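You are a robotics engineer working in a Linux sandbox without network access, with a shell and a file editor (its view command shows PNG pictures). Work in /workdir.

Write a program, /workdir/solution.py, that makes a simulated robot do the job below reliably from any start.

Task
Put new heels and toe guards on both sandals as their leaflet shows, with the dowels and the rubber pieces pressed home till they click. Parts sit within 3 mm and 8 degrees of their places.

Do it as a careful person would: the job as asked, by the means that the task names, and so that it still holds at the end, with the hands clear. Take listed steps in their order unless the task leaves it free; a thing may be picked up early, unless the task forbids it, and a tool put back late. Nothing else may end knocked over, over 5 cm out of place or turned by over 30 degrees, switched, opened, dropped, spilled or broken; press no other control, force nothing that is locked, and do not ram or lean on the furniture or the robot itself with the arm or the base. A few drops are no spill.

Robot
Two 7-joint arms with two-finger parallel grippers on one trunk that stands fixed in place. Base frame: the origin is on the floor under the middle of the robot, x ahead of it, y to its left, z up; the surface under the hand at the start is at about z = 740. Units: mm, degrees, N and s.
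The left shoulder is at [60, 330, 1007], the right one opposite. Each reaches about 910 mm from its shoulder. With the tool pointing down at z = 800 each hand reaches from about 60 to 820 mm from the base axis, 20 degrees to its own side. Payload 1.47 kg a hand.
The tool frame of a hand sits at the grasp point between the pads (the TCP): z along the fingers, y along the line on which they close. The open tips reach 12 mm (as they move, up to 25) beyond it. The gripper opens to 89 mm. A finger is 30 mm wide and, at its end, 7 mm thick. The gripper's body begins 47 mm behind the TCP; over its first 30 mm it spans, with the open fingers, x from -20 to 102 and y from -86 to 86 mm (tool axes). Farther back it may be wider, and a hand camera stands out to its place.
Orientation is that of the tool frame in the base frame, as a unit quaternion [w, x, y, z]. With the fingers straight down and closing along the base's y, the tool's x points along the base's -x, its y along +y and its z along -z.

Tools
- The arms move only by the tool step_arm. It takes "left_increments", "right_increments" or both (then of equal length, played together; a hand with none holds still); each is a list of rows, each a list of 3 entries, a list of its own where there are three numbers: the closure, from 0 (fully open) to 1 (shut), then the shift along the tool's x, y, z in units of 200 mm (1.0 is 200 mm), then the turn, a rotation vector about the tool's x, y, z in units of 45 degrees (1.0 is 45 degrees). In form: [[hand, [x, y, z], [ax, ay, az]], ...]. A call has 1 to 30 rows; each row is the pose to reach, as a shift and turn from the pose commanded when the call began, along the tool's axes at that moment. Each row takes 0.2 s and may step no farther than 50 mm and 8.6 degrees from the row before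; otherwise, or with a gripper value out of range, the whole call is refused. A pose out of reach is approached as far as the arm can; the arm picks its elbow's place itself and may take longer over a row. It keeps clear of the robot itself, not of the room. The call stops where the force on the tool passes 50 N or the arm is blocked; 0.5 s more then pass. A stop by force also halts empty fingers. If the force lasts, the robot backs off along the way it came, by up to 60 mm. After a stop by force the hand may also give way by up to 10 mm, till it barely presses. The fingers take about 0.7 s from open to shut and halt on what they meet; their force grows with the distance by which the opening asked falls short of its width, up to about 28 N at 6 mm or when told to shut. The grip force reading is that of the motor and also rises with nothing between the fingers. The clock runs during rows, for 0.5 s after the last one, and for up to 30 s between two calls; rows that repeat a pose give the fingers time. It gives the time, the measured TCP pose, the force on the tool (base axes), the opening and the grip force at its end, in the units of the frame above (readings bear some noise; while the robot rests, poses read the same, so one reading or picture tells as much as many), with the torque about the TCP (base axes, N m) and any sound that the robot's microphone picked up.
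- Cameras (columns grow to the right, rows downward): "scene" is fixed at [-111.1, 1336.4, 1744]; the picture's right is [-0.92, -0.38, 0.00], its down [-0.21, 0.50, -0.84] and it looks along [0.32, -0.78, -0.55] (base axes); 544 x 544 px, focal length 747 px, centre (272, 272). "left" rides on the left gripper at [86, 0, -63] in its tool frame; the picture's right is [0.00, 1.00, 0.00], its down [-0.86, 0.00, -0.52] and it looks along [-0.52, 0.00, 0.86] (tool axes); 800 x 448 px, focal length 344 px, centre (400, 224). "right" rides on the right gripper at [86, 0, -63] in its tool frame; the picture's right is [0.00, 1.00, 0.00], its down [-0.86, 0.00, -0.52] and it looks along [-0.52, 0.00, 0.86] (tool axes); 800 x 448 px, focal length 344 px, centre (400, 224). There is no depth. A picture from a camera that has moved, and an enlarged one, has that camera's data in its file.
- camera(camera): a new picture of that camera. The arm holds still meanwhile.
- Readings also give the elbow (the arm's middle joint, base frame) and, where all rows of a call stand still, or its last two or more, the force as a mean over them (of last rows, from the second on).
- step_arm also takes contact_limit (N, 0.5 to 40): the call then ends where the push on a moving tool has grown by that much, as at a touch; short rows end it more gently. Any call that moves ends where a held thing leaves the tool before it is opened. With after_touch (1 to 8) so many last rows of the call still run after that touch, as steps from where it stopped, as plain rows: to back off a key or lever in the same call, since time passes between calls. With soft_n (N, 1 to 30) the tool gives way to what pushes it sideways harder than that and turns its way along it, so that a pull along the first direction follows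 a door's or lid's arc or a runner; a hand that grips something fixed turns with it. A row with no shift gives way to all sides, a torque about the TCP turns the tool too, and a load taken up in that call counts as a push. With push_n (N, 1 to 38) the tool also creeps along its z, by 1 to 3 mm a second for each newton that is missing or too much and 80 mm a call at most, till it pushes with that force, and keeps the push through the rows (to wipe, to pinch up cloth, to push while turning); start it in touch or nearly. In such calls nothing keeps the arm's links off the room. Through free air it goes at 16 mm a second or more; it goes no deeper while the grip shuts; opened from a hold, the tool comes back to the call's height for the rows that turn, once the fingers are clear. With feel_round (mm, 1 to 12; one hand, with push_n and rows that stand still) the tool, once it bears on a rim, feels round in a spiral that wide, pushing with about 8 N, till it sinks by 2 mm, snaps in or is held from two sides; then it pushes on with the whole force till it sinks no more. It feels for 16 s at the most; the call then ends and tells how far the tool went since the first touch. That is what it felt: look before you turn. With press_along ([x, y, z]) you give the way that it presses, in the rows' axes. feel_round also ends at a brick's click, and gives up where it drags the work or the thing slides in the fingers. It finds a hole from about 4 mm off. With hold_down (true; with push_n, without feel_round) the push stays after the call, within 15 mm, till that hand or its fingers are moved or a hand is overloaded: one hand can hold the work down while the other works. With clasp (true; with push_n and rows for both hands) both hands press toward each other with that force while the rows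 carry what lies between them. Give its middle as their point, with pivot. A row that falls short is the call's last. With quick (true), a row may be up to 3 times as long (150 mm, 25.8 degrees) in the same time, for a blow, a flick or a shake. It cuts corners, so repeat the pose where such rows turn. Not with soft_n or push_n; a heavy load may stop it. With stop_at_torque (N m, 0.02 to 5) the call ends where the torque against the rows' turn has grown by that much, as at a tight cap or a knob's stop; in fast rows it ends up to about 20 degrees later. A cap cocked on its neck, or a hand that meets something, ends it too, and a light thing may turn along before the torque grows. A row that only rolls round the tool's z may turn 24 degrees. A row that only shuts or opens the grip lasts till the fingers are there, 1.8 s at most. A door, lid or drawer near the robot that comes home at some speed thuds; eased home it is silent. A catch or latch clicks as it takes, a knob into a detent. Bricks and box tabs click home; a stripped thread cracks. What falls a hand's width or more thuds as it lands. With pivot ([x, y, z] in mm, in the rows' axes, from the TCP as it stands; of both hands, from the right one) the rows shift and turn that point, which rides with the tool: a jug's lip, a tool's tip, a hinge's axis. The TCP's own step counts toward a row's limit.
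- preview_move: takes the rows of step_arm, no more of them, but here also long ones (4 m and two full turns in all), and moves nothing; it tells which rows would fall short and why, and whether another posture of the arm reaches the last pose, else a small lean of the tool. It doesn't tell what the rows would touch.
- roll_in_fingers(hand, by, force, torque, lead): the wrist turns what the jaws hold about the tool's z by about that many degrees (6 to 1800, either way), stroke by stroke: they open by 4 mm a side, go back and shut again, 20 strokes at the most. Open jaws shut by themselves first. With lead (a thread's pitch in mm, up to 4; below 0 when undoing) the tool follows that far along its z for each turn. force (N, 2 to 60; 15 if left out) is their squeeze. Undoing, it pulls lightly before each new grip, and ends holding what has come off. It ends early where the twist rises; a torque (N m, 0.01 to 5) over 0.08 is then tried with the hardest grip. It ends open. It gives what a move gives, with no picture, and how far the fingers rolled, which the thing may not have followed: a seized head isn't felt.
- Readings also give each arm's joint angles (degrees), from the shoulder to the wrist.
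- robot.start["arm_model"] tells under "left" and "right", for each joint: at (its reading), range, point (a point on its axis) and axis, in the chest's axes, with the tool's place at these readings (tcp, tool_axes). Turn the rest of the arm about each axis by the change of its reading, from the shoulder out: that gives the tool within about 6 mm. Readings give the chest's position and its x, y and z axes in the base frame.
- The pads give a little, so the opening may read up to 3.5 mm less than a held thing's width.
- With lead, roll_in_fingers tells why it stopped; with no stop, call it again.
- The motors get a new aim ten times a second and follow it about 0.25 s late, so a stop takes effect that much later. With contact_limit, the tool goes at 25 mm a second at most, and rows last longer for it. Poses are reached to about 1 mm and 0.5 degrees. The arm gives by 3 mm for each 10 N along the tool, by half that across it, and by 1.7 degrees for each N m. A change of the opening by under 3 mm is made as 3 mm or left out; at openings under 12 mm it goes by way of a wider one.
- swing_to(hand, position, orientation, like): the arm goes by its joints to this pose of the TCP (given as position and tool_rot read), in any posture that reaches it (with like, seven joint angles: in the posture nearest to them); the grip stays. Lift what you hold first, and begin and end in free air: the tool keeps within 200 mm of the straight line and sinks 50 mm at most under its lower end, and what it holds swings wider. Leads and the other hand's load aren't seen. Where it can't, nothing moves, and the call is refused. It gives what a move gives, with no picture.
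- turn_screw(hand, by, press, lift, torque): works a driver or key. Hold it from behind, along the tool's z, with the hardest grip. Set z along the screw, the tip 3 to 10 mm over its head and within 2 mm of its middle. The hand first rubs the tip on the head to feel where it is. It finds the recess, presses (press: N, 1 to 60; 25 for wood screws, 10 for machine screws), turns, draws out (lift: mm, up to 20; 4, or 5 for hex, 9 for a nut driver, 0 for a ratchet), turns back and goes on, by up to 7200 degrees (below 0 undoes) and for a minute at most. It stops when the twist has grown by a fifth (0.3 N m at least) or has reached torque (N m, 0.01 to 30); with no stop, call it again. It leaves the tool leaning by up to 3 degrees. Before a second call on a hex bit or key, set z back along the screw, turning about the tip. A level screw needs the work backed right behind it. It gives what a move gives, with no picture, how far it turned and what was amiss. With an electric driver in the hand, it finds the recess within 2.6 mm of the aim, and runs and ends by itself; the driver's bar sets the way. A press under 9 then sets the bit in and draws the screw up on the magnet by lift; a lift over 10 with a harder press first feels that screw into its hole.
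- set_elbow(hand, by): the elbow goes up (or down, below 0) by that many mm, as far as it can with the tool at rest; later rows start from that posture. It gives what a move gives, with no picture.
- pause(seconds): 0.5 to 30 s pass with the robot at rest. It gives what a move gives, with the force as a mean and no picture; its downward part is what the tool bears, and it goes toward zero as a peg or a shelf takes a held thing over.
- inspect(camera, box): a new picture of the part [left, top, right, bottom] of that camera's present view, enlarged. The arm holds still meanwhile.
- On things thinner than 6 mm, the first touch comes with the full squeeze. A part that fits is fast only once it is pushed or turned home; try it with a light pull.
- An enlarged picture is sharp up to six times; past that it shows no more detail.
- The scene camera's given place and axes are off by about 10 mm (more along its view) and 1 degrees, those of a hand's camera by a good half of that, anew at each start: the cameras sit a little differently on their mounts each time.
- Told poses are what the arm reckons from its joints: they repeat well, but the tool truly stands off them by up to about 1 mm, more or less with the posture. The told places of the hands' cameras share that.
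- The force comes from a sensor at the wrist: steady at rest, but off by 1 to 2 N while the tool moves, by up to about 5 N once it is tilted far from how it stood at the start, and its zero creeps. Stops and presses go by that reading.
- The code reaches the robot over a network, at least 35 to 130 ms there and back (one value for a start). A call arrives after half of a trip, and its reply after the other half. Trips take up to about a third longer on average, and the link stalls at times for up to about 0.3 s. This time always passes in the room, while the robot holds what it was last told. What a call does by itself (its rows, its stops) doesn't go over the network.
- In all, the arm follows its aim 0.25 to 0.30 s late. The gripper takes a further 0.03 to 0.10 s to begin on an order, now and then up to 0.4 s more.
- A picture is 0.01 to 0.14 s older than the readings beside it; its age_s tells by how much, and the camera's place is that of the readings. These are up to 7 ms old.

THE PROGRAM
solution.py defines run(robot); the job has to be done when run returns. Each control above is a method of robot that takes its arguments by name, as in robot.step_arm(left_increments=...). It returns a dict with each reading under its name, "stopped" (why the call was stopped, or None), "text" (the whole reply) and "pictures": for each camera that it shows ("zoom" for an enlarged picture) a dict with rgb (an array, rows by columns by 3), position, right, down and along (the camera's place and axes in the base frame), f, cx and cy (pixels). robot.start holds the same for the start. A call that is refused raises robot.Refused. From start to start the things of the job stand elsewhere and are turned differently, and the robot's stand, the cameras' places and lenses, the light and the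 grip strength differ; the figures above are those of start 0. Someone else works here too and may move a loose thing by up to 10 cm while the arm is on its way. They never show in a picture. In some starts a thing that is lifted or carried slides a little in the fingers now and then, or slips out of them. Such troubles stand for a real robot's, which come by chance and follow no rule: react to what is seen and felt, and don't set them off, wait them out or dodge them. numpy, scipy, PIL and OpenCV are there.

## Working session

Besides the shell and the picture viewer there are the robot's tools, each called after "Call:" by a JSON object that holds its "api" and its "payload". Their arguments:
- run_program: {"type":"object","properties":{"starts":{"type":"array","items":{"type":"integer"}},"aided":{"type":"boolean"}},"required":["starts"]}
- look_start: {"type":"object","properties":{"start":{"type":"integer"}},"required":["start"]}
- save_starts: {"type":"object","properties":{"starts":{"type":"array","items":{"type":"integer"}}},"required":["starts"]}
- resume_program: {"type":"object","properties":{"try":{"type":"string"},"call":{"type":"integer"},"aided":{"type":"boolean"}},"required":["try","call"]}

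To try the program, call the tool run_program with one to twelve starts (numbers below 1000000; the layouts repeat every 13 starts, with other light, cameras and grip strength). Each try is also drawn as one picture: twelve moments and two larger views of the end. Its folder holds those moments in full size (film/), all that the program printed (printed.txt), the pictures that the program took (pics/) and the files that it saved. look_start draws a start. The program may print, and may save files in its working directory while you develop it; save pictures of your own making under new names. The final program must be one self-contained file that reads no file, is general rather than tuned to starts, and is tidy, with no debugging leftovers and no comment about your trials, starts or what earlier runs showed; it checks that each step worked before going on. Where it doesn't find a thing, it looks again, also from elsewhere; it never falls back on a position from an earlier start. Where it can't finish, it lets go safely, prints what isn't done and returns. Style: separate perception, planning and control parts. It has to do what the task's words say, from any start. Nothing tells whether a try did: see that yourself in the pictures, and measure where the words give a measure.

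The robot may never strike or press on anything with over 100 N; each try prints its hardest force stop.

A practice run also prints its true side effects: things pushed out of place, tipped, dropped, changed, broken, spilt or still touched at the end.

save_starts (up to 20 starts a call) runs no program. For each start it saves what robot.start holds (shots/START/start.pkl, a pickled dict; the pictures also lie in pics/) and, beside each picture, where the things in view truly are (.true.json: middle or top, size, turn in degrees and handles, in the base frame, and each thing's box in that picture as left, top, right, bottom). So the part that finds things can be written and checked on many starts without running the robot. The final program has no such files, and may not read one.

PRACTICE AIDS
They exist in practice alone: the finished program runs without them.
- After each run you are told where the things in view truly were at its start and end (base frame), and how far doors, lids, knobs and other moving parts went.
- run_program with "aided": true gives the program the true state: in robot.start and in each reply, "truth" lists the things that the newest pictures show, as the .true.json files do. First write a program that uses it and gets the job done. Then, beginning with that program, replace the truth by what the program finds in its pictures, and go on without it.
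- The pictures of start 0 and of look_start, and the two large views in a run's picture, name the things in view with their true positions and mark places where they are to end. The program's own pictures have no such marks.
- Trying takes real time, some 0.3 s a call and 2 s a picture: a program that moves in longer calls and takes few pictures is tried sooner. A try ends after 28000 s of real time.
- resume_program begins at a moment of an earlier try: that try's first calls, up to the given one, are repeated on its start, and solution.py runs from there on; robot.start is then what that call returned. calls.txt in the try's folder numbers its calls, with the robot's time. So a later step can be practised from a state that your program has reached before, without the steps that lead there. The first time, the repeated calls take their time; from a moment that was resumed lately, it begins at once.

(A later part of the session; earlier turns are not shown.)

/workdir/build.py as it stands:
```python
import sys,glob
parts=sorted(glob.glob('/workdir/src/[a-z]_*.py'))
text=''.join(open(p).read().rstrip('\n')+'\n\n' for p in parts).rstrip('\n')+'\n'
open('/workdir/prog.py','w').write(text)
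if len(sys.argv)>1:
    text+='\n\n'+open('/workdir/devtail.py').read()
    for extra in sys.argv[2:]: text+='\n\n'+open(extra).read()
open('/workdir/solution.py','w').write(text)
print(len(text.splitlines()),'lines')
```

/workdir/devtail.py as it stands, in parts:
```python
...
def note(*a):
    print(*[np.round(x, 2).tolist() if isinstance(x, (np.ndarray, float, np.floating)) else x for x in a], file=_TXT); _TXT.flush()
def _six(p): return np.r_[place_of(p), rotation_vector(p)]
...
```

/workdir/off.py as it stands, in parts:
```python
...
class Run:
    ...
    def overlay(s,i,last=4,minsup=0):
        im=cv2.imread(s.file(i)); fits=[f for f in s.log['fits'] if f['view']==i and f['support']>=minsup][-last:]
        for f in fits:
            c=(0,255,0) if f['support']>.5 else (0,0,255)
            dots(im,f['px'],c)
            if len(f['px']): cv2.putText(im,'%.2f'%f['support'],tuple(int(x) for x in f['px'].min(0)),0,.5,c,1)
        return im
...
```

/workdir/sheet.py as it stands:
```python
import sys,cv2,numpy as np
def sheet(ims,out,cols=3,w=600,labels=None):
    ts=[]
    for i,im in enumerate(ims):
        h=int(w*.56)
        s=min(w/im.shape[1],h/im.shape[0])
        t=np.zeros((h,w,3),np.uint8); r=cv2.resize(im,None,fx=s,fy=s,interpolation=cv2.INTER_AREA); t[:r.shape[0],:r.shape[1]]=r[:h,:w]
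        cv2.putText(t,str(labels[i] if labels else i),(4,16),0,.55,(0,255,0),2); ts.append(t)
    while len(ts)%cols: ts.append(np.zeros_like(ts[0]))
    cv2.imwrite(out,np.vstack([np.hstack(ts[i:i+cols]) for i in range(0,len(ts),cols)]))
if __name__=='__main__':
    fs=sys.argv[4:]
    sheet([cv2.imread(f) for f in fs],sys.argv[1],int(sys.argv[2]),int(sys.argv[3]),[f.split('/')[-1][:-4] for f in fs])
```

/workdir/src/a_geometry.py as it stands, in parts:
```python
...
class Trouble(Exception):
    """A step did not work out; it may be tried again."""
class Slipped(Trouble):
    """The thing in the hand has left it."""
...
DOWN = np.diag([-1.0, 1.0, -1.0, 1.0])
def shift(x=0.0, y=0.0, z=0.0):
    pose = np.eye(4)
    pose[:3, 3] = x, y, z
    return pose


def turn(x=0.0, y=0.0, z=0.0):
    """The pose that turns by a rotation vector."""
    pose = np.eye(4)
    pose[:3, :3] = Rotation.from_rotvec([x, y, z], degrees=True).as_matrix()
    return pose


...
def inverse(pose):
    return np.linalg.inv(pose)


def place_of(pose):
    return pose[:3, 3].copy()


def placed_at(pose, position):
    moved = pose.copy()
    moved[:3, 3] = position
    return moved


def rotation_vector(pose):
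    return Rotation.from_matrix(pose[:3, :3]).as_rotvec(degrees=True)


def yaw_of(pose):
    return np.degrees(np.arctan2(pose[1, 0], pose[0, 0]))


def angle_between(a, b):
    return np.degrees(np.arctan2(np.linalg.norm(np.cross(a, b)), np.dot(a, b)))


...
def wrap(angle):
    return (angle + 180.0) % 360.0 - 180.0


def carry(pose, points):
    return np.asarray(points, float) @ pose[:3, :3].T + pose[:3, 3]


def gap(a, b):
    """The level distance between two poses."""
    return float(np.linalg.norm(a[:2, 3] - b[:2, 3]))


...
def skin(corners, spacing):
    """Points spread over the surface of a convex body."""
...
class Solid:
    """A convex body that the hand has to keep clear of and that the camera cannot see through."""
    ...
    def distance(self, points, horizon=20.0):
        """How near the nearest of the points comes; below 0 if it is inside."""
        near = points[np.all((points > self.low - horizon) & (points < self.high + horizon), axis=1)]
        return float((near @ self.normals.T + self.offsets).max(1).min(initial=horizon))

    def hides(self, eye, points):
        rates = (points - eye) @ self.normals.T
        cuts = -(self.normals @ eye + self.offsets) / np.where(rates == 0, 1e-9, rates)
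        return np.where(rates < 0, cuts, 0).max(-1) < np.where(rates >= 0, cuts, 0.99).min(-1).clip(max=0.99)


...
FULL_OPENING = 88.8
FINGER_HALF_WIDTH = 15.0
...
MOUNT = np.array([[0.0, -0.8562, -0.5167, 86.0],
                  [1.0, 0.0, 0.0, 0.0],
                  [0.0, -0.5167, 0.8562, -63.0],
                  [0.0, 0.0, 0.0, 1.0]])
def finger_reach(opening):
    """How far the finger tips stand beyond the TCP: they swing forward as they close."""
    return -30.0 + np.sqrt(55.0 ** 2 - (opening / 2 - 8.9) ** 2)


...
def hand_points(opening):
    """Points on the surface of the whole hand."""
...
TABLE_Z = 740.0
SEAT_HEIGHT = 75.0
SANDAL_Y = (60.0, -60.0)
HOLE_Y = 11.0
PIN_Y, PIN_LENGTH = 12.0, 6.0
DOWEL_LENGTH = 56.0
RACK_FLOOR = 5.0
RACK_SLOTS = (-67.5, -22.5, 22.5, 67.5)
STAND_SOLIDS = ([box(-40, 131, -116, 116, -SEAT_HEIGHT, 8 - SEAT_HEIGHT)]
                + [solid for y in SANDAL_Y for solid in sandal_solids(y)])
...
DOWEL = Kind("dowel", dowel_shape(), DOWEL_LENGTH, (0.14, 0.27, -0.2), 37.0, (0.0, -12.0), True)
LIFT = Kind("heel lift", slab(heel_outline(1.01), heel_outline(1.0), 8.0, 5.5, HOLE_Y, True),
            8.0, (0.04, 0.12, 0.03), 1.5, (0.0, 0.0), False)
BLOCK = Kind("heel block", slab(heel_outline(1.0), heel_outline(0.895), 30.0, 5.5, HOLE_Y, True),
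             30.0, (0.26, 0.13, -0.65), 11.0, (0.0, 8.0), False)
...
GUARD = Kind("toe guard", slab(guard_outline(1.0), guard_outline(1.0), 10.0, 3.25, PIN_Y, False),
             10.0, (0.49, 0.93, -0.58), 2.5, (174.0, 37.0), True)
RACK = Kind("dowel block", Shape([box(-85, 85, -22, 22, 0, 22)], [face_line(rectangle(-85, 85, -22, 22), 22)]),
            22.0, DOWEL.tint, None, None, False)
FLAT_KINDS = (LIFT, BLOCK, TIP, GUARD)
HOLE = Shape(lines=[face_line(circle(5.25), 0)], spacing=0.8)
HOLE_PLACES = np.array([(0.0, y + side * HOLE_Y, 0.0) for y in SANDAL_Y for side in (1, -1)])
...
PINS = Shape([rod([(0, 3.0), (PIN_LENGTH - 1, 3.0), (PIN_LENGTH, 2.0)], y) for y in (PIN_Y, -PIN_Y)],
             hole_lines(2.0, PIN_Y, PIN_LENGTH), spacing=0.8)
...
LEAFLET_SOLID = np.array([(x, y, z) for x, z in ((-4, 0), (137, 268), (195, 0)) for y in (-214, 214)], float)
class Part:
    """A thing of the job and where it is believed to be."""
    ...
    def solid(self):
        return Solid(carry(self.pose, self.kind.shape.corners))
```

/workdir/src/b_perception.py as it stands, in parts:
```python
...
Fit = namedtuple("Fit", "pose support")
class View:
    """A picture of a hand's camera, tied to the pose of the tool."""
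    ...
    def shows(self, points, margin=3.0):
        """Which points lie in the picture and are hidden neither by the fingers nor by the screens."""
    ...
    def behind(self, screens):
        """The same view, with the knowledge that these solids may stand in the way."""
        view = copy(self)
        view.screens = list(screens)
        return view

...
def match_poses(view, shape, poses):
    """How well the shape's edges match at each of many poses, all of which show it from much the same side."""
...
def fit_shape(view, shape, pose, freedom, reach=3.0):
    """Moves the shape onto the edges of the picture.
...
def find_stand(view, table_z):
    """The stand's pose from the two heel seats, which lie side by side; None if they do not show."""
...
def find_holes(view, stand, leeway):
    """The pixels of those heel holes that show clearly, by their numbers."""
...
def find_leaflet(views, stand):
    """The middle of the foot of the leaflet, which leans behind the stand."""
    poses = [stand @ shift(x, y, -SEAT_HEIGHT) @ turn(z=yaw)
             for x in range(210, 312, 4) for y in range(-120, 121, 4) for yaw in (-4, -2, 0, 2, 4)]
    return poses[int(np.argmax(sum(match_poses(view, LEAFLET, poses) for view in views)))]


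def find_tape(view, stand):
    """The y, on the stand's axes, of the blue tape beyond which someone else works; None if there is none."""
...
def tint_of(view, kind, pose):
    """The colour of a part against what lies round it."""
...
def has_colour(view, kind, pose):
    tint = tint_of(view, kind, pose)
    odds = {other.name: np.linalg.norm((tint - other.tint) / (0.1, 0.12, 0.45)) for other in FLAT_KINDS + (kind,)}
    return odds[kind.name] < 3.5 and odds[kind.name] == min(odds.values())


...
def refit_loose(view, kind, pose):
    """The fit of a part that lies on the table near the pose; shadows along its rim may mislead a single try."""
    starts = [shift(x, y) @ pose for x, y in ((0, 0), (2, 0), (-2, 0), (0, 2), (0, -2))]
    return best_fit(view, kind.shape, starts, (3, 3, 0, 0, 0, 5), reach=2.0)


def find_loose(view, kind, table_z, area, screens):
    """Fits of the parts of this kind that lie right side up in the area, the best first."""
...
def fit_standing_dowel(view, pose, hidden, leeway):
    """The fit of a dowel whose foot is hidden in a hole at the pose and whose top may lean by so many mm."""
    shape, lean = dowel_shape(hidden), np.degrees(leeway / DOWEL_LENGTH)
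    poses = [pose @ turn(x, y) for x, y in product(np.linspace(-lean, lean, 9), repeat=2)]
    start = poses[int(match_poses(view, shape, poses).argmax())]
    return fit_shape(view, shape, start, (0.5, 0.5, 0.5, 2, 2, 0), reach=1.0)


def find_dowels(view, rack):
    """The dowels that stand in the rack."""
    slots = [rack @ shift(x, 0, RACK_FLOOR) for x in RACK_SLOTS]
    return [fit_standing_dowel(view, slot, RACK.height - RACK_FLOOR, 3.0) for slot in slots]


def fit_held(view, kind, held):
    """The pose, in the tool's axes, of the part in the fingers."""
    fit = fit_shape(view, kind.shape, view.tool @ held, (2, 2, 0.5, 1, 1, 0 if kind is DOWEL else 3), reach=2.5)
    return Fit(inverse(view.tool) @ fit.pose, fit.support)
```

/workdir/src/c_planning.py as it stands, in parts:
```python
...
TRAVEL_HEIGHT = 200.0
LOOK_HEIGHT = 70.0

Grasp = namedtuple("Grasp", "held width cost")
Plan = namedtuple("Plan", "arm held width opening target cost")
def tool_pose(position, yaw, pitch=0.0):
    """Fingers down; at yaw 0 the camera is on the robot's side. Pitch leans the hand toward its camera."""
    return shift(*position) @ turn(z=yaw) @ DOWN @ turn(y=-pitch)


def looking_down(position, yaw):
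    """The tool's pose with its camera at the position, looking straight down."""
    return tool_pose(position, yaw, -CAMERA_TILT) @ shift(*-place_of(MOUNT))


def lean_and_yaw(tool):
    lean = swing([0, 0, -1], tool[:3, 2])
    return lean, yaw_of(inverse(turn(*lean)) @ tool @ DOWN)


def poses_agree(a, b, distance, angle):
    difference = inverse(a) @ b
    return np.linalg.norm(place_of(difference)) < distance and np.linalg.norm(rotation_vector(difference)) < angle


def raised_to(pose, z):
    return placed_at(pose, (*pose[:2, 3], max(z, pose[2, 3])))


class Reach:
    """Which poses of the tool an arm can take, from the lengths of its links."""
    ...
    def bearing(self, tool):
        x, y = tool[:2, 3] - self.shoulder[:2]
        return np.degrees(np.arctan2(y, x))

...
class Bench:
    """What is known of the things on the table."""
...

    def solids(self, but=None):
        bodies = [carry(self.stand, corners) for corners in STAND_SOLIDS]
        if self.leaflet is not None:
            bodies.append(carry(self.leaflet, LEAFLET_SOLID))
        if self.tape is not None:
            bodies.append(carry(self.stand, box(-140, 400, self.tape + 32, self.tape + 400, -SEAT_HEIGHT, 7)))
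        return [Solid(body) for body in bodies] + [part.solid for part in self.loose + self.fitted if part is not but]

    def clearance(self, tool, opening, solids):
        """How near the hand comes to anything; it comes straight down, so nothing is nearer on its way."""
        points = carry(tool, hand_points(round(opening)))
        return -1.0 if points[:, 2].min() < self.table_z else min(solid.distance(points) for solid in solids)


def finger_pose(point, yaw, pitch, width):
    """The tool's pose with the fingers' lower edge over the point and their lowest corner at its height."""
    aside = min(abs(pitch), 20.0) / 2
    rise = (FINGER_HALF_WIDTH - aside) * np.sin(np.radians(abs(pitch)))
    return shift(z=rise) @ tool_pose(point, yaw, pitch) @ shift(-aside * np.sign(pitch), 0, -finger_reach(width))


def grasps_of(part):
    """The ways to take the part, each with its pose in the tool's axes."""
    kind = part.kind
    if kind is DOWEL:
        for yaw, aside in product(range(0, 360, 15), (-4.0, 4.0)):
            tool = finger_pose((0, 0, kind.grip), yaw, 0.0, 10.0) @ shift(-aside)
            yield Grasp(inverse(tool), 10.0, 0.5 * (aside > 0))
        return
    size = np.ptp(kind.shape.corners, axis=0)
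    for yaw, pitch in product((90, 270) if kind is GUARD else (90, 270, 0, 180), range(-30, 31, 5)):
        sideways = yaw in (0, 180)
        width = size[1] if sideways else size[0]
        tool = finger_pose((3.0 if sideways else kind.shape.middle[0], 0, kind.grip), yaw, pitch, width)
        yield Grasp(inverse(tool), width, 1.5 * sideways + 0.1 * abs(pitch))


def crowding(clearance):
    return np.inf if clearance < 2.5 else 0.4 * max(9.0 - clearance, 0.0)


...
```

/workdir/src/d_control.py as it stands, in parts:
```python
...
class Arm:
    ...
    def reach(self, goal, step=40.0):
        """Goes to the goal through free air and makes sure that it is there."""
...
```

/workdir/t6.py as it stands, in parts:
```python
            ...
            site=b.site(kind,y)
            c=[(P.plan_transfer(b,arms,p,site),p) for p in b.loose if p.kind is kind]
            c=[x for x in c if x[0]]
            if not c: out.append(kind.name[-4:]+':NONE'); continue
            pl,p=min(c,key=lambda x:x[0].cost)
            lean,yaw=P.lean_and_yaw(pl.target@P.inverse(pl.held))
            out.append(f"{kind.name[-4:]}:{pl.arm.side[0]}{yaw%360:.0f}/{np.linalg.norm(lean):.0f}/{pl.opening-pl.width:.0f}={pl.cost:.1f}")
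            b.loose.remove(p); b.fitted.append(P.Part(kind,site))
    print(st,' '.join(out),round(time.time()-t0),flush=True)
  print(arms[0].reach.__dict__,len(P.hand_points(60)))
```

```bash
cd /workdir && python3 - <<'EOF'
t=open('src/c_planning.py').read()
a=t.index("    def solids(self, but=None):")
t=t[:a]+'''    def solids(self, but=None):
        bodies = STAND_SOLIDS + ([] if self.leaflet is None else [carry(inverse(self.stand) @ self.leaflet, LEAFLET_SOLID)])
        return ([Solid(carry(self.stand, body)) for body in bodies]
                + [part.solid for part in self.loose + self.fitted if part is not but])

    def clearance(self, tool, opening, solids):
        """How near the hand comes to anything; it comes straight down, so nothing is nearer on its way."""
        points = carry(tool, hand_points(round(opening)))
        return -1.0 if points[:, 2].min() < self.table_z else min(solid.distance(points) for solid in solids)

    def trespass(self, tool, opening):
        """A cost for reaching low over the tape, where someone else's things stand."""
        if self.tape is None:
            return 0.0
        _, y, z = carry(inverse(self.stand) @ tool, hand_points(round(opening))).T
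        depth = np.minimum(y - self.tape - 20.0, 15.0 - z).max()
        return np.inf if depth > 40.0 else 0.12 * max(depth, 0.0)


def finger_pose(point, yaw, pitch, width):
    """The tool's pose with the fingers' lower edge over the point and their lowest corner at its height."""
    aside = min(abs(pitch), 20.0) / 2
    rise = (FINGER_HALF_WIDTH - aside) * np.sin(np.radians(abs(pitch)))
    return shift(z=rise) @ tool_pose(point, yaw, pitch) @ shift(-aside * np.sign(pitch), 0, -finger_reach(width))


def pinches(kind):
    """Where two fingers hold a flat part without turning it: (the middle between them, yaw, width, cost)."""
    outline = kind.shape.corners[:, :2]
    size = np.ptp(outline, axis=0)
    for yaw in (90, 270):
        yield (kind.shape.middle[0], 0.0), yaw, size[0], 0.0
    for yaw in () if kind is GUARD else (0, 180):
        yield (3.0, 0.0), yaw, size[1], 1.5
    for yaw in range(0, 360, 5):
        closing = turn(z=yaw)[:2, 1]
        first, second = outline[(outline @ closing).argmin()], outline[(outline @ closing).argmax()]
        skew = angle_between(np.r_[second - first, 0], np.r_[closing, 0])
        if skew < 13.0 and (kind is GUARD or 20 < yaw % 90 < 70) and abs(closing[1]) > 0.3:
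            yield (first + second) / 2, yaw, np.dot(second - first, closing), ROUGH + 0.15 * skew


def grasps_of(part):
    """The ways to take the part, the best first; each has the part's pose in the tool's axes."""
    kind, grasps = part.kind, []
    if kind is DOWEL:
        for yaw, aside in product(range(0, 360, 15), (-4.0, 4.0)):
            tool = finger_pose((0, 0, kind.grip), yaw, 0.0, 10.0) @ shift(-aside)
            grasps.append(Grasp(inverse(tool), 10.0, 0.5 * (aside > 0)))
    else:
        stances = [(pitch, 0.0) for pitch in range(-35, 36, 5)] + [(0, -7.0), (0, 7.0)]
        for (middle, yaw, width, cost), (pitch, aside) in product(pinches(kind), stances):
            tool = finger_pose((*middle, kind.grip), yaw, pitch, width) @ shift(aside)
            grasps.append(Grasp(inverse(tool), width, cost + 0.1 * abs(pitch) + 0.15 * abs(aside)))
    return sorted(grasps, key=lambda grasp: grasp.cost)


def crowding(clearance):
    return np.inf if clearance < 2.5 else 0.3 * max(9.0 - clearance, 0.0)


def pick_options(bench, arms, part, grasp, solids):
    """A plan, still without a target, for each arm that can take the part with this grasp."""
    tool = part.pose @ inverse(grasp.held)
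    strains = [arm.reach.strain(tool, raised_to(tool, bench.travel_z))
               + 0.02 * max(arm.sign * (bench.stand[1, 3] - part.middle[1]) - 90.0, 0.0) for arm in arms]
    if min(strains) == np.inf:
        return []
    openings = [min(grasp.width + play, FULL_OPENING) for play in (16, 9)]
    cost, opening = min((crowding(bench.clearance(tool, opening, solids)) + bench.trespass(tool, opening)
                         + 0.2 * (openings[0] - opening), opening) for opening in openings)
    return [Plan(arm, grasp.held, grasp.width, opening, None, grasp.cost + cost + strain)
            for arm, strain in zip(arms, strains) if cost + strain < np.inf]


def placing_cost(bench, plan, target, solids):
    tool = target @ inverse(plan.held)
    strain = plan.arm.reach.strain(tool, raised_to(tool, bench.travel_z))
    if strain == np.inf or bench.clearance(shift(z=6.0) @ tool, plan.width + 8, solids) < 2.5:
        return np.inf
    return strain


def plan_transfer(bench, arms, part, target, limit=np.inf):
    """The best plan to bring the part to the target in one grasp; None if there is none that costs under the limit."""
    solids = bench.solids(but=part)
    best = None
    for grasp in grasps_of(part):
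        for plan in pick_options(bench, arms, part, grasp, solids) if grasp.cost < limit else ():
            targets = [target]
            if part.kind is DOWEL:
                facing = lean_and_yaw(target @ inverse(plan.held))[1] - yaw_of(target)
                targets = [target @ turn(z=yaw - facing) for yaw in (90, 270)]
            for spun in targets if plan.cost < limit else ():
                cost = plan.cost + placing_cost(bench, plan, spun, solids)
                if cost < limit:
                    best, limit = plan._replace(target=spun, cost=cost), cost - 0.01
    return best


def plan_relocation(bench, arms, part, target):
    """A plan to lay the part on a free spot beside the stand from which it can be taken well; or None."""
    solids = bench.solids(but=part)
    options = sorted((plan for grasp in grasps_of(part) for plan in pick_options(bench, arms, part, grasp, solids)),
                     key=lambda plan: plan.cost)
    spots = [bench.stand @ shift(x, side * y, -SEAT_HEIGHT) @ turn(z=yaw)
             for x in range(-120, 181, 30) for y in (170, 200) for side in (1, -1) for yaw in (0, 180, 90, 270)]
    for spot in sorted(spots, key=lambda pose: gap(pose, part.pose)) if options else ():
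        laid = Part(part.kind, spot)
        if min(solid.distance(carry(spot, skin(part.kind.shape.corners, 8.0))) for solid in solids) < 15.0:
            continue
        plan = next((plan for plan in options[:12] if placing_cost(bench, plan, spot, solids) < np.inf), None)
        if plan is not None and plan_transfer(bench.without(part), arms, laid, target, ROUGH - 1.0):
            return plan._replace(target=spot)
    return None
'''
t=t.replace('''    def solids(self, but=None):''','''    def without(self, part):
        bench = copy(self)
        bench.loose = [other for other in self.loose if other is not part]
        return bench

    def solids(self, but=None):''')
t=t.replace("LOOK_HEIGHT = 70.0\n","LOOK_HEIGHT = 70.0\nROUGH = 6.0  # a plan that costs more is only good for laying a part elsewhere\n")
open('src/c_planning.py','w').write(t)
t=open('t6.py').read()
t=t.replace("P.plan_transfer(b,arms,p,site)","P.plan_transfer(b,arms,p,site,6)")
t=t.replace('''            if not c: out.append(kind.name[-4:]+':NONE'); continue
''','''            if not c:
                p=[p for p in b.loose if p.kind is kind][0]; pl=P.plan_relocation(b,arms,p,site)
                if not pl: out.append(kind.name[-4:]+':NONE'); continue
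                lean,yaw=P.lean_and_yaw(P.inverse(pl.held))
                out.append(f"[RELOC {yaw%360:.0f}/{np.linalg.norm(lean):.0f}/{pl.opening-pl.width:.0f}={pl.cost:.1f} by {P.gap(pl.target,p.pose):.0f}]")
                p.pose=pl.target; c=[(P.plan_transfer(b,arms,p,site,6),p)]
''').replace("out.append(f\"{kind","if kind is not P.DOWEL: out.append(f\"{kind")
open('t6.py','w').write(t)
EOF
python3 build.py && python3 t6.py
```

```text
1019 lines
0 lift:l90/0/16=0.0 lift:l180/0/16=1.5 lock:l90/0/16=0.0 lock:l0/10/16=2.6  tip:r270/0/16=0.0  tip:r0/0/16=1.5 uard:r270/0/16=0.0 uard:r90/0/16=0.0 3
1 lift:l90/0/16=0.0 lift:l0/0/16=3.8 lock:l270/0/16=0.0 lock:l90/5/16=0.6  tip:r90/0/16=0.0  tip:r90/0/16=0.0 uard:l90/0/16=1.9 uard:r90/0/16=0.0 2
2 lift:l270/0/16=0.0 lift:l180/0/16=1.6 lock:l270/0/16=0.0 lock:l90/5/16=0.8  tip:r90/0/16=0.0  tip:r90/0/16=0.7 uard:r270/15/16=1.9 uard:r90/0/16=0.0 1
3 lift:l90/5/16=0.5 lift:l0/0/16=1.5 lock:l0/0/16=1.5 lock:l180/5/16=2.2  tip:r270/0/16=0.0  tip:r270/0/16=0.5 uard:r270/0/16=0.0 uard:r90/0/16=0.0 2
4 lift:l90/0/16=0.0 lift:l90/0/16=1.9 lock:l90/0/16=0.0 lock:l180/0/16=1.5  tip:r0/0/16=1.5  tip:r180/0/16=1.5 uard:r90/0/16=0.0 [RELOC 320/15/16=11.0 by 32] uard:r90/0/16=0.0 6
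5 lift:l270/0/16=1.3 lift:l270/0/16=1.5 lock:l270/0/16=0.0 lock:l180/0/16=3.3  tip:r90/0/16=0.0  tip:r90/0/16=0.0 uard:r90/0/16=0.5 uard:r90/0/16=1.4 2
6 lift:l270/0/16=0.0 lift:l180/0/16=4.7 lock:l270/5/16=0.9 lock:l270/5/16=0.9  tip:r90/0/16=0.0  tip:r90/0/16=0.4 uard:r270/0/16=0.0 uard:r90/0/16=0.0 2
7 lift:l90/0/16=0.0 lift:l270/0/16=0.3 lock:l90/5/16=0.5 lock:l90/0/16=2.8  tip:r270/0/16=0.0  tip:r0/5/16=2.0 uard:l90/0/16=0.8 uard:r90/0/16=0.0 2
8 lift:l90/0/16=0.0 lift:l0/5/16=2.0 lock:l90/0/16=0.0 lock:l0/10/16=4.2  tip:r90/0/16=0.2 [RELOC 130/15/16=7.9 by 156]  tip:r90/0/16=1.5 uard:r270/0/16=0.0 uard:r270/0/16=0.8 11
9 lift:l90/0/16=1.8 lift:l90/0/16=2.2 lock:l90/0/16=0.0 lock:l90/0/16=0.0  tip:r90/0/16=0.0  tip:r0/0/16=1.5 uard:r90/0/16=0.0 uard:r270/0/16=0.0 1
10 lift:l90/0/16=0.0 lift:l90/0/16=1.9 lock:l90/0/16=0.2 lock:l90/5/16=1.1  tip:r90/0/16=0.0 [RELOC 310/10/16=7.9 by 32]  tip:r270/5/16=0.5 uard:r270/30/16=3.1 uard:r270/15/16=3.0 6
11 lift:l90/0/16=0.0 lift:l90/0/16=1.1 lock:l90/5/16=0.8 lock:l180/0/16=2.1  tip:r90/0/16=0.0  tip:r270/0/16=0.0 uard:r270/0/16=0.0 uard:r90/0/16=0.0 1
12 lift:l90/0/16=0.0 lift:l90/0/16=2.5 lock:l90/0/16=0.0 lock:l90/0/16=0.0  tip:r90/0/16=0.0  tip:r270/5/16=0.5 uard:r90/0/16=0.0 uard:r90/0/16=0.0 1
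{'shoulder': array([  60.1,  330.2, 1007. ]), 'length': np.float64(648.8482797121205), 'hand_length': np.float64(246.82370999999998), 'wrist_offset': np.float64(75.94798831159714)} 6376
```

```bash
cd /workdir && cat > src/d_control.py <<'EOF'

# =============================================================================
# Control
# =============================================================================

class Arm:
    """One arm with its gripper and camera. It keeps track of the pose last commanded, its aim."""

    SIDEWAYS_GIVE = 0.3  # mm for each N

    def __init__(self, robot, side, readings):
        self.robot, self.side, self.readings = robot, side, readings
        self.sign = 1 if side == "left" else -1
        self.reach = Reach(robot.start["arm_model"][side], robot.start["chest position"])
        self.aim = self.pose
        self.closure = 1.0 - min(self.opening / FULL_OPENING, 1.0)
        self.held_width = None
        self.sounds = []
        self.mount = MOUNT
        self.stand = None
        self.idle_force = self.force

    @property
    def pose(self):
        w, x, y, z = self.readings[self.side + "_tool_rot"]
        pose = shift(*self.readings[self.side + "_position"])
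        pose[:3, :3] = Rotation.from_quat([x, y, z, w]).as_matrix()
        return pose

    @property
    def force(self):
        return np.array(self.readings[self.side + "_wrist_force"], float)

    @property
    def push(self):
        return (self.force - self.idle_force)[2]

    @property
    def opening(self):
        return float(self.readings[self.side + "_grip_width"])

    def _path(self, start, goal, step):
        """Poses on the straight way to the goal; the wrist rolls the way round that keeps it within its range."""
        (lean0, yaw0), (lean1, yaw1) = lean_and_yaw(start), lean_and_yaw(goal)
        present = 180.0 + self.sign * self.readings[self.side + "_joint angles"][6]
        rolled = present + wrap(self.reach.roll(self.aim) - present) if start is self.aim else self.reach.roll(start)
        sweep = wrap(self.reach.bearing(goal) - self.reach.bearing(start))
        roll = wrap(yaw1 - yaw0)
        if abs(roll) > 20.0 or not -20.0 < rolled + roll - sweep < 380.0:
            roll = self.reach.roll(goal) - rolled + sweep
        way = place_of(goal) - place_of(start)
        count = int(max(np.linalg.norm(way) / step, np.hypot(roll, np.linalg.norm(lean1 - lean0)) / 7.5)) + 1
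        return [shift(*(place_of(start) + t * way)) @ turn(*(lean0 + t * (lean1 - lean0)))
                @ turn(z=yaw0 + t * roll) @ DOWN for t in np.arange(1, count + 1) / count]

    def _play(self, poses, **options):
        """One call of step_arm. Tells whether it ran to its end."""
        start, back = self.aim, inverse(self.aim)
        rows = [[self.closure, (place_of(back @ pose) / 200).tolist(), (rotation_vector(back @ pose) / 45).tolist()]
                for pose in poses]
        reply = self.robot.step_arm(**{self.side + "_increments": rows}, **options)
        self.readings.update(reply)
        self.sounds += [line for line in reply["text"].splitlines() if line.startswith("heard")]
        self.aim = poses[-1]
        if reply["stopped"]:
            way = place_of(poses[-1]) - place_of(start)
            done = np.dot(place_of(self.pose) - place_of(start), way) / max(np.dot(way, way), 1e-6)
            on_line = placed_at(start, place_of(start) + done * way)
            self.aim = on_line if poses_agree(on_line, self.pose, 1.5, 1.0) else self.pose
        if self.held_width is not None and self.opening < 0.5 * self.held_width:
            self.held_width = None
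            raise Slipped("it left the fingers")
        return not reply["stopped"]

    def move(self, *goals, step=40.0, rest=0, touch=None):
        """Goes straight from goal to goal and rests for so many rows. Tells whether it got to the last.

        With touch it goes only till the push has grown by so many N.
        """
        path = [pose for start, goal in zip((self.aim,) + goals, goals) for pose in self._path(start, goal, step)]
        calls = [path[k:k + 22] for k in range(0, len(path), 22)]
        calls[-1] += [path[-1]] * rest
        options = {} if touch is None else {"contact_limit": touch}
        return all(self._play(poses, **options) for poses in calls)

    def go(self, *goals, step=40.0, rest=4):
        """Goes through free air and makes sure that it has got there."""
        if not self.move(*goals, step=step, rest=rest):
            raise Trouble("the %s arm was stopped on its way" % self.side)
        for _ in range(2):
            if not poses_agree(self.pose, goals[-1], 2.0, 1.5):
                self.aim = self.pose
                self.move(goals[-1], rest=rest)
        if not poses_agree(self.pose, goals[-1], 4.0, 3.0):
            raise Trouble("the %s arm does not get to %s" % (self.side, np.round(place_of(goals[-1]))))
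        self.idle_force = self.force

    def travel(self, goal, z, rest=4):
        """Goes up to the height z, across and down to the goal; it lingers at the corners so as not to cut them."""
        over, onto = raised_to(self.aim, z), raised_to(goal, z)
        self.go(over, over, onto, onto, goal, rest=rest)

    def ask_opening(self, opening):
        """The fingers go to this opening with the next move."""
        self.held_width = None
        self.closure = float(np.clip(1.0 - opening / FULL_OPENING, 0.0, 1.0))

    def set_opening(self, opening):
        self.ask_opening(opening)
        self._play([self.aim])

    def grip(self, width):
        """Shuts the fingers on a thing of about this width."""
        self.set_opening(0.0)
        if not width - 5.0 < self.opening < width + 3.0:
            raise Trouble("the fingers shut to %.1f mm, not to %.1f" % (self.opening, width))
        self.held_width = self.opening

    def press(self, line, limit, lowest, step=2.0):
        """Pushes down the vertical through the pose, till a click, the limit of force or the lowest height.

        The arm strays as it gives under the load; each step undoes that, but yields to a push from the side.
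        Tells whether it clicked.
        """
        while not self.clicked and self.push < limit and self.pose[2, 3] > lowest:
            unforced = shift(*-self.SIDEWAYS_GIVE * (self.force - self.idle_force)[:2]) @ self.pose
            stray = 0.8 * (line[:2, 3] - unforced[:2, 3])
            twist = 0.6 * rotation_vector(line @ inverse(self.pose))
            aim = placed_at(turn(*twist) @ self.aim, place_of(self.aim) + (*stray, -step))
            if not self.move(aim) or self.pose[2, 3] - aim[2, 3] > limit:
                break
        return self.clicked

    def ease(self, line):
        """Takes the load off, on the vertical through the pose."""
        self.move(placed_at(line, (*line[:2, 3], self.pose[2, 3] + 0.3)), step=4.0, rest=1)

    @property
    def clicked(self):
        return any("snap" in sound or "click" in sound for sound in self.sounds)

    def look(self):
        picture = self.robot.camera(camera=self.side)["pictures"][self.side]
        return View(picture, place_of(self.pose), self.opening, self.mount)
EOF
cat >> src/c_planning.py <<'EOF'


def look_pose(bench, plan, part):
    """A pose over the grasp that is well clear of everything and from which the part shows."""
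    solids = bench.solids(but=part)
    tool = part.pose @ inverse(plan.held)
    rim = carry(part.pose, part.kind.shape.corners)
    rim = rim[rim[:, 2] > part.middle[2]]
    for back, height in product((0, 40, 80), range(70, 180, 15)):
        pose = shift(z=height) @ tool @ shift(-back)
        eye = place_of(pose @ plan.arm.mount)
        if (np.mean(np.any([solid.hides(eye, rim) for solid in solids], axis=0)) < 0.2
                and plan.arm.reach.strain(pose) < np.inf
                and min(bench.clearance(placed_at(tool, place), plan.opening, solids)
                        for place in (place_of(pose), (*tool[:2, 3], pose[2, 3]))) > 12.0):
            return pose
    return raised_to(tool, bench.travel_z)


def plan_press(bench, arms, point, but=None):
    """The arm and pose with which shut finger tips best press down on the point; None if there are none."""
    solids = bench.solids(but)
    options = []
    for arm, yaw, pitch in product(arms, (0, 90, 180, 270), (0, 10, -10, 20, -20, 30, -30)):
        tool = tool_pose(point, yaw, pitch) @ shift(-FINGER_HALF_WIDTH * np.sign(pitch), 0, -finger_reach(0.0))
        turning = abs(arm.reach.roll(tool) - arm.reach.roll(arm.aim))
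        cost = arm.reach.strain(tool, raised_to(tool, bench.travel_z)) + 0.1 * abs(pitch) + 0.002 * turning
        options.append((cost + 0.5 * arms.index(arm), arm, tool))
    for cost, arm, tool in sorted(options, key=lambda option: option[0]):
        if cost < np.inf and bench.clearance(shift(z=6.0) @ tool, 0.0, solids) > 2.5:
            return arm, tool
    return None
EOF
cat >> src/b_perception.py <<'EOF'


def fit_hole(view, site):
    """The pose of a dowel in the heel hole that lies near the site."""
    mouth = shift(z=-DOWEL.site[1])
    fit = fit_shape(view, HOLE, site @ mouth, (2, 2, 0, 0, 0, 0), reach=2.0)
    return Fit(fit.pose @ inverse(mouth), fit.support)


def fit_pins(view, site):
    poses = [site @ shift(x, y) for x, y in product(np.arange(-5.0, 5.1), repeat=2)]
    start = poses[int(match_poses(view, PINS, poses).argmax())]
    return fit_shape(view, PINS, start, (2, 2, 0, 0, 0, 1.5), reach=1.0)


def top_of(dowel):
    return carry(dowel, (0, 0, DOWEL_LENGTH))
EOF
cat > src/e_job.py <<'EOF'

# =============================================================================
# The job
# =============================================================================

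STEPS = [(DOWEL, y) for y in HOLE_PLACES[:, 1]] + [(kind, y) for kind in FLAT_KINDS for y in SANDAL_Y]


class Job:
    def __init__(self, robot):
        readings = dict(robot.start)
        self.robot = robot
        self.arms = self.left, self.right = [Arm(robot, side, readings) for side in ("left", "right")]
        self.bench = None
        self.working = None

    # ----- getting one's bearings

    def park(self, arm):
        yaw = lean_and_yaw(arm.aim)[1]
        rest = tool_pose((280, 420 * arm.sign, 1080), yaw)
        if arm.reach.strain(rest) > 0:
            rest = tool_pose(place_of(rest), arm.reach.bearing(rest) + np.clip(arm.reach.roll(arm.aim), 45, 315))
        arm.travel(rest, TABLE_Z + TRAVEL_HEIGHT, rest=0)

    def use(self, arm):
        """Gives this arm the room over the stand."""
        if arm is not self.working:
            self.park(self.right if arm is self.left else self.left)
            self.working = arm
        if arm.stand is not None:
            self.bench.stand = arm.stand

    def locate_stand(self):
        for arm in self.arms:
            stand = find_stand(View(self.robot.start["pictures"][arm.side], place_of(arm.pose), arm.opening, MOUNT), TABLE_Z)
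            if stand is not None:
                return stand
        for x, y in product((400, 500, 300), (0, -120, 120)):
            arm = self.left if y > 0 else self.right
            self.use(arm)
            arm.travel(looking_down((x, y, TABLE_Z + 380), 0), TABLE_Z + 280)
            stand = find_stand(arm.look(), TABLE_Z)
            if stand is not None:
                return stand
        raise Trouble("the sandals' stand is not to be seen")

    def calibrate(self, arm):
        """Looks at the heel holes from all sides to learn where the camera sits and the stand stands."""
        self.use(arm)
        sightings = []
        for yaw, pitch, aside in ((0, 15, 0), (0, -15, 40), (90, -10, -50), (180, 10, -30), (180, -25, 40), (270, -10, 50)):
            arm.go(tool_pose(place_of(self.bench.stand), yaw * arm.sign, pitch) @ shift(0, aside * arm.sign, -120))
            view = arm.look()
            sightings.append((view, find_holes(view, self.bench.stand, 35.0)))
        arm.mount, arm.stand, misfit = calibrate(sightings, self.bench.stand)
        note("CAL", arm.side, [len(h) for _, h in sightings], _six(inverse(MOUNT) @ arm.mount), _six(arm.stand), misfit)
        self.bench.stand = arm.stand

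    def look_down(self, arm, x, y, yaw, height=300.0):
        """A view from straight over a place given on the stand's axes."""
        self.use(arm)
        arm.ask_opening(FULL_OPENING)
        arm.travel(looking_down(carry(self.bench.stand, (x, y, height - SEAT_HEIGHT)), yaw), self.bench.travel_z)
        return arm.look()

    def take_stock(self, view, kinds, area):
        """Brings the list of loose things up to date with what the view shows of an area on the stand's axes."""
        bench = self.bench
        x, y = bench.stand[:2, 3]
        for kind in kinds:
            fits = find_loose(view, kind, bench.table_z, np.add(area, (x, x, y, y)), bench.without(*bench.loose).solids())
            room = (1 if kind is RACK else 2) - sum(part.kind is kind for part in bench.fitted)
            found = [Part(kind, fit.pose) for fit in fits]
            kept = [part for part in bench.loose if part.kind is kind
                    and all(gap(part.pose, other.pose) > 25 for other in found)
                    and view.shows(carry(part.pose, kind.shape.corners)).mean() < 0.8]
            bench.loose = [part for part in bench.loose if part.kind is not kind] + (found + kept)[:room]
            note("STOCK", kind.name, [(np.round(_six(f.pose)[[0, 1, 5]], 1).tolist(), round(f.support, 2)) for f in fits], len(kept))

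    def survey_side(self, arm):
        view = self.look_down(arm, 50, 180 * arm.sign, 270 * arm.sign)
        self.take_stock(view, FLAT_KINDS, (-200, 300, *sorted((100 * arm.sign, 300 * arm.sign))))
        return view

    def survey_rack(self):
        bench = self.bench
        view = self.look_down(self.left, -110, 0, 0, 280.0)
        self.take_stock(view, [RACK], (-220, -20, -160, 160))
        bench.loose = [part for part in bench.loose if part.kind is not DOWEL]
        for rack in [part for part in bench.loose if part.kind is RACK]:
            fits = find_dowels(view, rack.pose)
            note("DOWELS", [round(f.support, 2) for f in fits])
            bench.loose += [Part(DOWEL, rack.pose @ shift(x, 0, RACK_FLOOR)) for x, fit in zip(RACK_SLOTS, fits) if fit.support > 0.4]

    def get_bearings(self):
        self.bench = Bench(self.locate_stand())
        views = []
        for arm in (self.right, self.left):
            self.calibrate(arm)
            views.append(self.survey_side(arm))
        self.bench.leaflet = find_leaflet(views, self.bench.stand)
        self.bench.tape = find_tape(views[1], self.bench.stand)
        note("LEAFLET", _six(self.bench.leaflet), "tape", self.bench.tape)
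        self.survey_rack()

    # ----- taking a part

    def choose(self, kind, site):
        """The part to take next and the plan for it."""
        parts = [part for part in self.bench.loose if part.kind is kind]
        arms = [self.left] if kind is DOWEL else self.arms
        options = [(plan_transfer(self.bench, arms, part, site, ROUGH), part) for part in parts]
        options = [(plan, part) for plan, part in options if plan is not None]
        if options:
            return min(options, key=lambda option: option[0].cost), False
        for part in parts:
            plan = plan_relocation(self.bench, self.arms, part, site)
            if plan is not None:
                return (plan, part), True
        raise Trouble("no %s is to be had" % kind.name)

    def sight(self, view, part):
        """Where the part lies now; None if it is gone from there."""
        bench = self.bench
        view = view.behind(bench.solids(but=part))
        if part.kind is DOWEL:
            fit = fit_standing_dowel(view, part.pose, RACK.height - RACK_FLOOR, 3.0)
            note("SIGHT", part.kind.name, _six(fit.pose), fit.support)
            middle = carry(fit.pose, (0, 0, 45))
            return placed_at(part.pose, (*middle[:2], bench.table_z + RACK_FLOOR)) if fit.support > 0.4 else None
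        fit = refit_loose(view, part.kind, placed_at(part.pose, (*part.pose[:2, 3], bench.table_z)))
        note("SIGHT", part.kind.name, _six(fit.pose), fit.support, tint_of(view, part.kind, fit.pose))
        return fit.pose if fit.support > 0.6 and has_colour(view, part.kind, fit.pose) else None

    def take(self, plan, part):
        bench, arm = self.bench, plan.arm
        self.use(arm)
        arm.ask_opening(plan.opening)
        arm.travel(look_pose(bench, plan, part), bench.travel_z)
        pose = self.sight(arm.look(), part)
        if pose is None:
            raise Trouble("the %s is no longer where it was" % part.kind.name)
        part.pose = pose
        tool = pose @ inverse(plan.held)
        arm.go(raised_to(tool, arm.aim[2, 3]), rest=0)
        if not arm.move(tool, step=5.0, touch=4.0) and arm.pose[2, 3] > tool[2, 3] + 2.0:
            raise Trouble("something is in the fingers' way to the %s" % part.kind.name)
        arm.grip(plan.width)
        held = inverse(arm.pose) @ pose
        arm.go(shift(z=25.0) @ arm.aim, step=10.0, rest=0)
        return held

    def release(self, arm, opening):
        arm.set_opening(opening)
        arm.go(shift(z=50.0) @ arm.aim, step=15.0, rest=0)

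    def lay_down(self, plan, part, held):
        arm = plan.arm
        tool = plan.target @ inverse(held)
        arm.travel(shift(z=70.0) @ tool, self.bench.travel_z, rest=0)
        arm.move(tool, step=5.0, touch=3.0)
        part.pose = plan.target
        self.release(arm, plan.opening)

    # ----- putting it in its place

    def dowels_at(self, y):
        return [part for part in self.bench.fitted if part.kind is DOWEL and gap(part.pose, self.bench.site(DOWEL, y)) < 20]

    def aim_at(self, view, kind, y):
        """Where a part of this kind has to go, from the hole, dowels or pins that the view shows."""
        site = self.bench.site(kind, y)
        if kind is DOWEL:
            return fit_hole(view, site)
        if kind is GUARD:
            return fit_pins(view, site)
        hidden = kind.site[1] - DOWEL.site[1]
        fits = [fit_standing_dowel(view, self.bench.site(DOWEL, y + side * HOLE_Y), hidden, 4.0) for side in (1, -1)]
        tops = [top_of(fit.pose) for fit in fits]
        note("TOPS", [carry(inverse(site), top).round(2).tolist() for top in tops], [round(f.support, 2) for f in fits])
        across = tops[0] - tops[1]
        pose = shift(*np.mean(tops, 0)[:2], site[2, 3]) @ turn(z=np.degrees(np.arctan2(-across[0], across[1])))
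        return Fit(pose, min(fit.support for fit in fits))

    def set_on(self, plan, part, held, y):
        bench, arm, kind = self.bench, plan.arm, part.kind
        site = bench.site(kind, y)
        entry = {DOWEL.name: 12.0, GUARD.name: PIN_LENGTH}.get(kind.name, DOWEL_LENGTH + DOWEL.site[1] - kind.site[1])
        spin = inverse(site) @ placed_at(plan.target, place_of(site))
        tool = site @ spin @ inverse(held)
        back = turn(z=lean_and_yaw(tool)[1])[:3, 0] * (15.0 if kind is DOWEL else 45.0)
        lift = 50.0 if kind is DOWEL else entry + 25.0
        arm.travel(shift(*back) @ shift(z=lift) @ tool, bench.travel_z)
        view = arm.look()
        grip = fit_held(view, kind, held)
        target = self.aim_at(view.behind([Part(kind, view.tool @ grip.pose).solid]), kind, y)
        note("HELD", _six(inverse(held) @ grip.pose), grip.support, "TARGET", _six(inverse(site) @ target.pose), target.support)
        tool = target.pose @ spin @ inverse(grip.pose)
        arm.go(raised_to(tool, arm.aim[2, 3]), shift(z=entry + 8.0) @ tool, step=15.0)
        arm.sounds.clear()
        note("GOAL", _six(tool), "entry z", tool[2, 3] + entry)
        arm.move(shift(z=-2.0) @ tool, step=3.0, touch=3.0)
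        clicked = arm.press(tool, 24.0 if kind.clicks else 6.0, tool[2, 3] - 2.5)
        note("END", clicked, arm.pose[2, 3] - tool[2, 3], arm.push)
        arm.ease(tool)
        self.release(arm, plan.width + 10.0)
        bench.loose.remove(part)
        part.pose = site
        bench.fitted.append(part)
        if kind.clicks and not clicked:
            self.press_home(part)

    def press_home(self, part):
        """Presses on the part with shut finger tips."""
        top = carry(part.pose, (0, 0, part.kind.height))
        arm, tool = plan_press(self.bench, sorted(self.arms, key=lambda arm: arm is not self.working), top, part)
        self.use(arm)
        arm.ask_opening(0.0)
        arm.travel(shift(z=30.0) @ tool, top[2] + 60.0)
        arm.sounds.clear()
        note("PRESS", _six(tool))
        arm.move(shift(z=-2.0) @ tool, step=3.0, touch=3.0)
        clicked = arm.press(tool, 38.0, tool[2, 3] - 3.0, step=3.0)
        note("END", clicked, arm.pose[2, 3] - tool[2, 3], arm.push)
        arm.ease(tool)
        arm.go(shift(z=40.0) @ tool, step=15.0, rest=0)

    def fit(self, kind, y):
        for _ in range(4):
            try:
                (plan, part), aside = self.choose(kind, self.bench.site(kind, y))
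                note("PLAN", kind.name, y, plan.arm.side, _six(part.pose), lean_and_yaw(plan.target @ inverse(plan.held)), plan.cost, aside)
                held = self.take(plan, part)
                if aside:
                    self.lay_down(plan, part, held)
                    continue
                return self.set_on(plan, part, held, y)
            except Trouble as trouble:
                note("TROUBLE", trouble)
                print(trouble)
                self.release(self.working, self.working.opening + 10)
                self.survey_rack() if kind is DOWEL else self.survey_side(self.left if kind in (LIFT, BLOCK) else self.right)
        raise Trouble("gave up")


def run(robot):
    job = Job(robot)
    job.get_bearings()
    for kind, y in STEPS:
        job.fit(kind, y)
    job.park(job.working)
EOF
python3 - <<'EOF'
t=open('/workdir/src/c_planning.py').read()
t=t.replace('''    def without(self, part):
        bench = copy(self)
        bench.loose = [other for other in self.loose if other is not part]''','''    def without(self, *parts):
        bench = copy(self)
        bench.loose = [part for part in self.loose if part not in parts]''')
open('/workdir/src/c_planning.py','w').write(t)
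EOF
python3 build.py dev
```

```text
1371 lines
```

Call:
{"api": "run_program", "payload": {"starts": [0], "aided": true}}

```text
start 0: the program ran to its end; ended at 107 s after 49 calls; force stops 0; side effects: none; picture: runs/012_start0/film.png
truly, at the start (base frame, mm): heel lift middle [288.0, 224.0, 744.0], turned -175.0 degrees; heel block middle [456.0, 162.0, 755.0], turned 76.0 degrees; heel lift middle [375.0, 205.0, 744.0], turned -89.0 degrees; heel block middle [554.0, 141.0, 755.0], turned -158.0 degrees; dowel middle [287.0, 84.0, 773.0], turned -107.0 degrees; dowel middle [274.0, 41.0, 773.0], turned -107.0 degrees; heel tip middle [467.0, -194.0, 745.0], turned 81.0 degrees; toe guard middle [254.0, -150.0, 745.0], turned -116.0 degrees; dowel middle [261.0, -3.0, 773.0], turned -107.0 degrees; dowel middle [248.0, -46.0, 773.0], turned -107.0 degrees; heel tip middle [565.0, -199.0, 745.0], turned 15.0 degrees; toe guard middle [377.0, -165.0, 745.0], turned -108.0 degrees; sandal leaflet middle [730.0, -22.0, 873.0], turned -91.0 degrees; dowel block middle [267.0, 19.0, 751.0], turned -107.0 degrees; phone middle [410.0, 350.0, 779.0], turned -90.0 degrees; foam cover middle [480.0, 315.0, 766.0], turned -90.0 degrees
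truly, at the end (base frame, mm): heel lift middle [288.0, 224.0, 744.0], turned -175.0 degrees; heel block middle [456.0, 162.0, 755.0], turned 76.0 degrees; heel lift middle [375.0, 205.0, 744.0], turned -89.0 degrees; heel block middle [554.0, 141.0, 755.0], turned -158.0 degrees; dowel middle [287.0, 84.0, 773.0], turned -107.0 degrees; dowel middle [274.0, 41.0, 773.0], turned -107.0 degrees; heel tip middle [467.0, -194.0, 745.0], turned 81.0 degrees; toe guard middle [254.0, -150.0, 745.0], turned -116.0 degrees; dowel middle [261.0, -3.0, 773.0], turned -107.0 degrees; dowel middle [248.0, -46.0, 773.0], turned -107.0 degrees; heel tip middle [565.0, -199.0, 745.0], turned 15.0 degrees; toe guard middle [377.0, -165.0, 745.0], turned -108.0 degrees; dowel block middle [267.0, 19.0, 751.0], turned -107.0 degrees; foam cover middle [480.0, 315.0, 766.0], turned -90.0 degrees; battery pack middle [300.0, 350.0, 751.0], turned -90.0 degrees; phone middle [410.0, 350.0, 779.0], turned -90.0 degrees
no dowel is to be had
no dowel is to be had
no dowel is to be had
no dowel is to be had
Traceback (most recent call last):
  File "solution.py", line 1365, in run
    (globals().get("experiment") or _run)(_Rec(robot))
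    ~~~~~~~~~~~~~~~~~~~~~~~~~~~~~~~~~~~~~^^^^^^^^^^^^^
  File "solution.py", line 1317, in run
    job.fit(kind, y)
    ~~~~~~~^^^^^^^^^
  File "solution.py", line 1310, in fit
    raise Trouble("gave up")
<run_path>.Trouble: gave up
calls 49 real 90
```

```bash
cd /workdir && grep -v '   #' runs/012_start0/trace.txt | head -20; cat > t.py <<'EOF'
from off import *
r=Run('012_start0'); 
ims=[cv2.resize(r.overlay(i,4)[60:260,200:600],None,fx=3,fy=3) for i in (15,)]
cv2.imwrite('pics/s.png',ims[0])
EOF
python3 t.py
```

```text
CAL right [4, 4, 4, 4, 4, 4] [-1.11, -1.72, 2.35, -0.14, -0.04, -0.25] [380.23, -9.54, 815.07, 0.0, 0.0, -0.04] 0.17
STOCK heel lift [] 0
STOCK heel block [] 0
STOCK heel tip [([466.4, -194.1, 170.9], 0.88), ([565.6, -197.7, 105.0], 0.88)] 0
STOCK toe guard [([372.3, -162.5, -17.9], 0.85), ([250.1, -146.7, -25.7], 0.83)] 0
CAL left [4, 4, 4, 4, 4, 4] [-0.58, -0.88, 6.28, 0.22, 0.68, -0.24] [379.64, -10.41, 815.42, 0.0, 0.0, 0.02] 0.13
STOCK heel lift [([376.2, 204.8, 1.4], 0.91), ([287.7, 222.4, -85.4], 0.88)] 0
STOCK heel block [([554.3, 139.6, -68.4], 0.95), ([454.3, 161.7, 166.7], 0.94)] 0
STOCK heel tip [] 2
STOCK toe guard [] 2
LEAFLET [633.65, -22.33, 740.42, 0.0, 0.0, 0.02] tape 265.0
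STOCK dowel block [] 0
TROUBLE no dowel is to be had
STOCK dowel block [] 0
TROUBLE no dowel is to be had
STOCK dowel block [] 0
TROUBLE no dowel is to be had
STOCK dowel block [] 0
TROUBLE no dowel is to be had
STOCK dowel block [] 0
```

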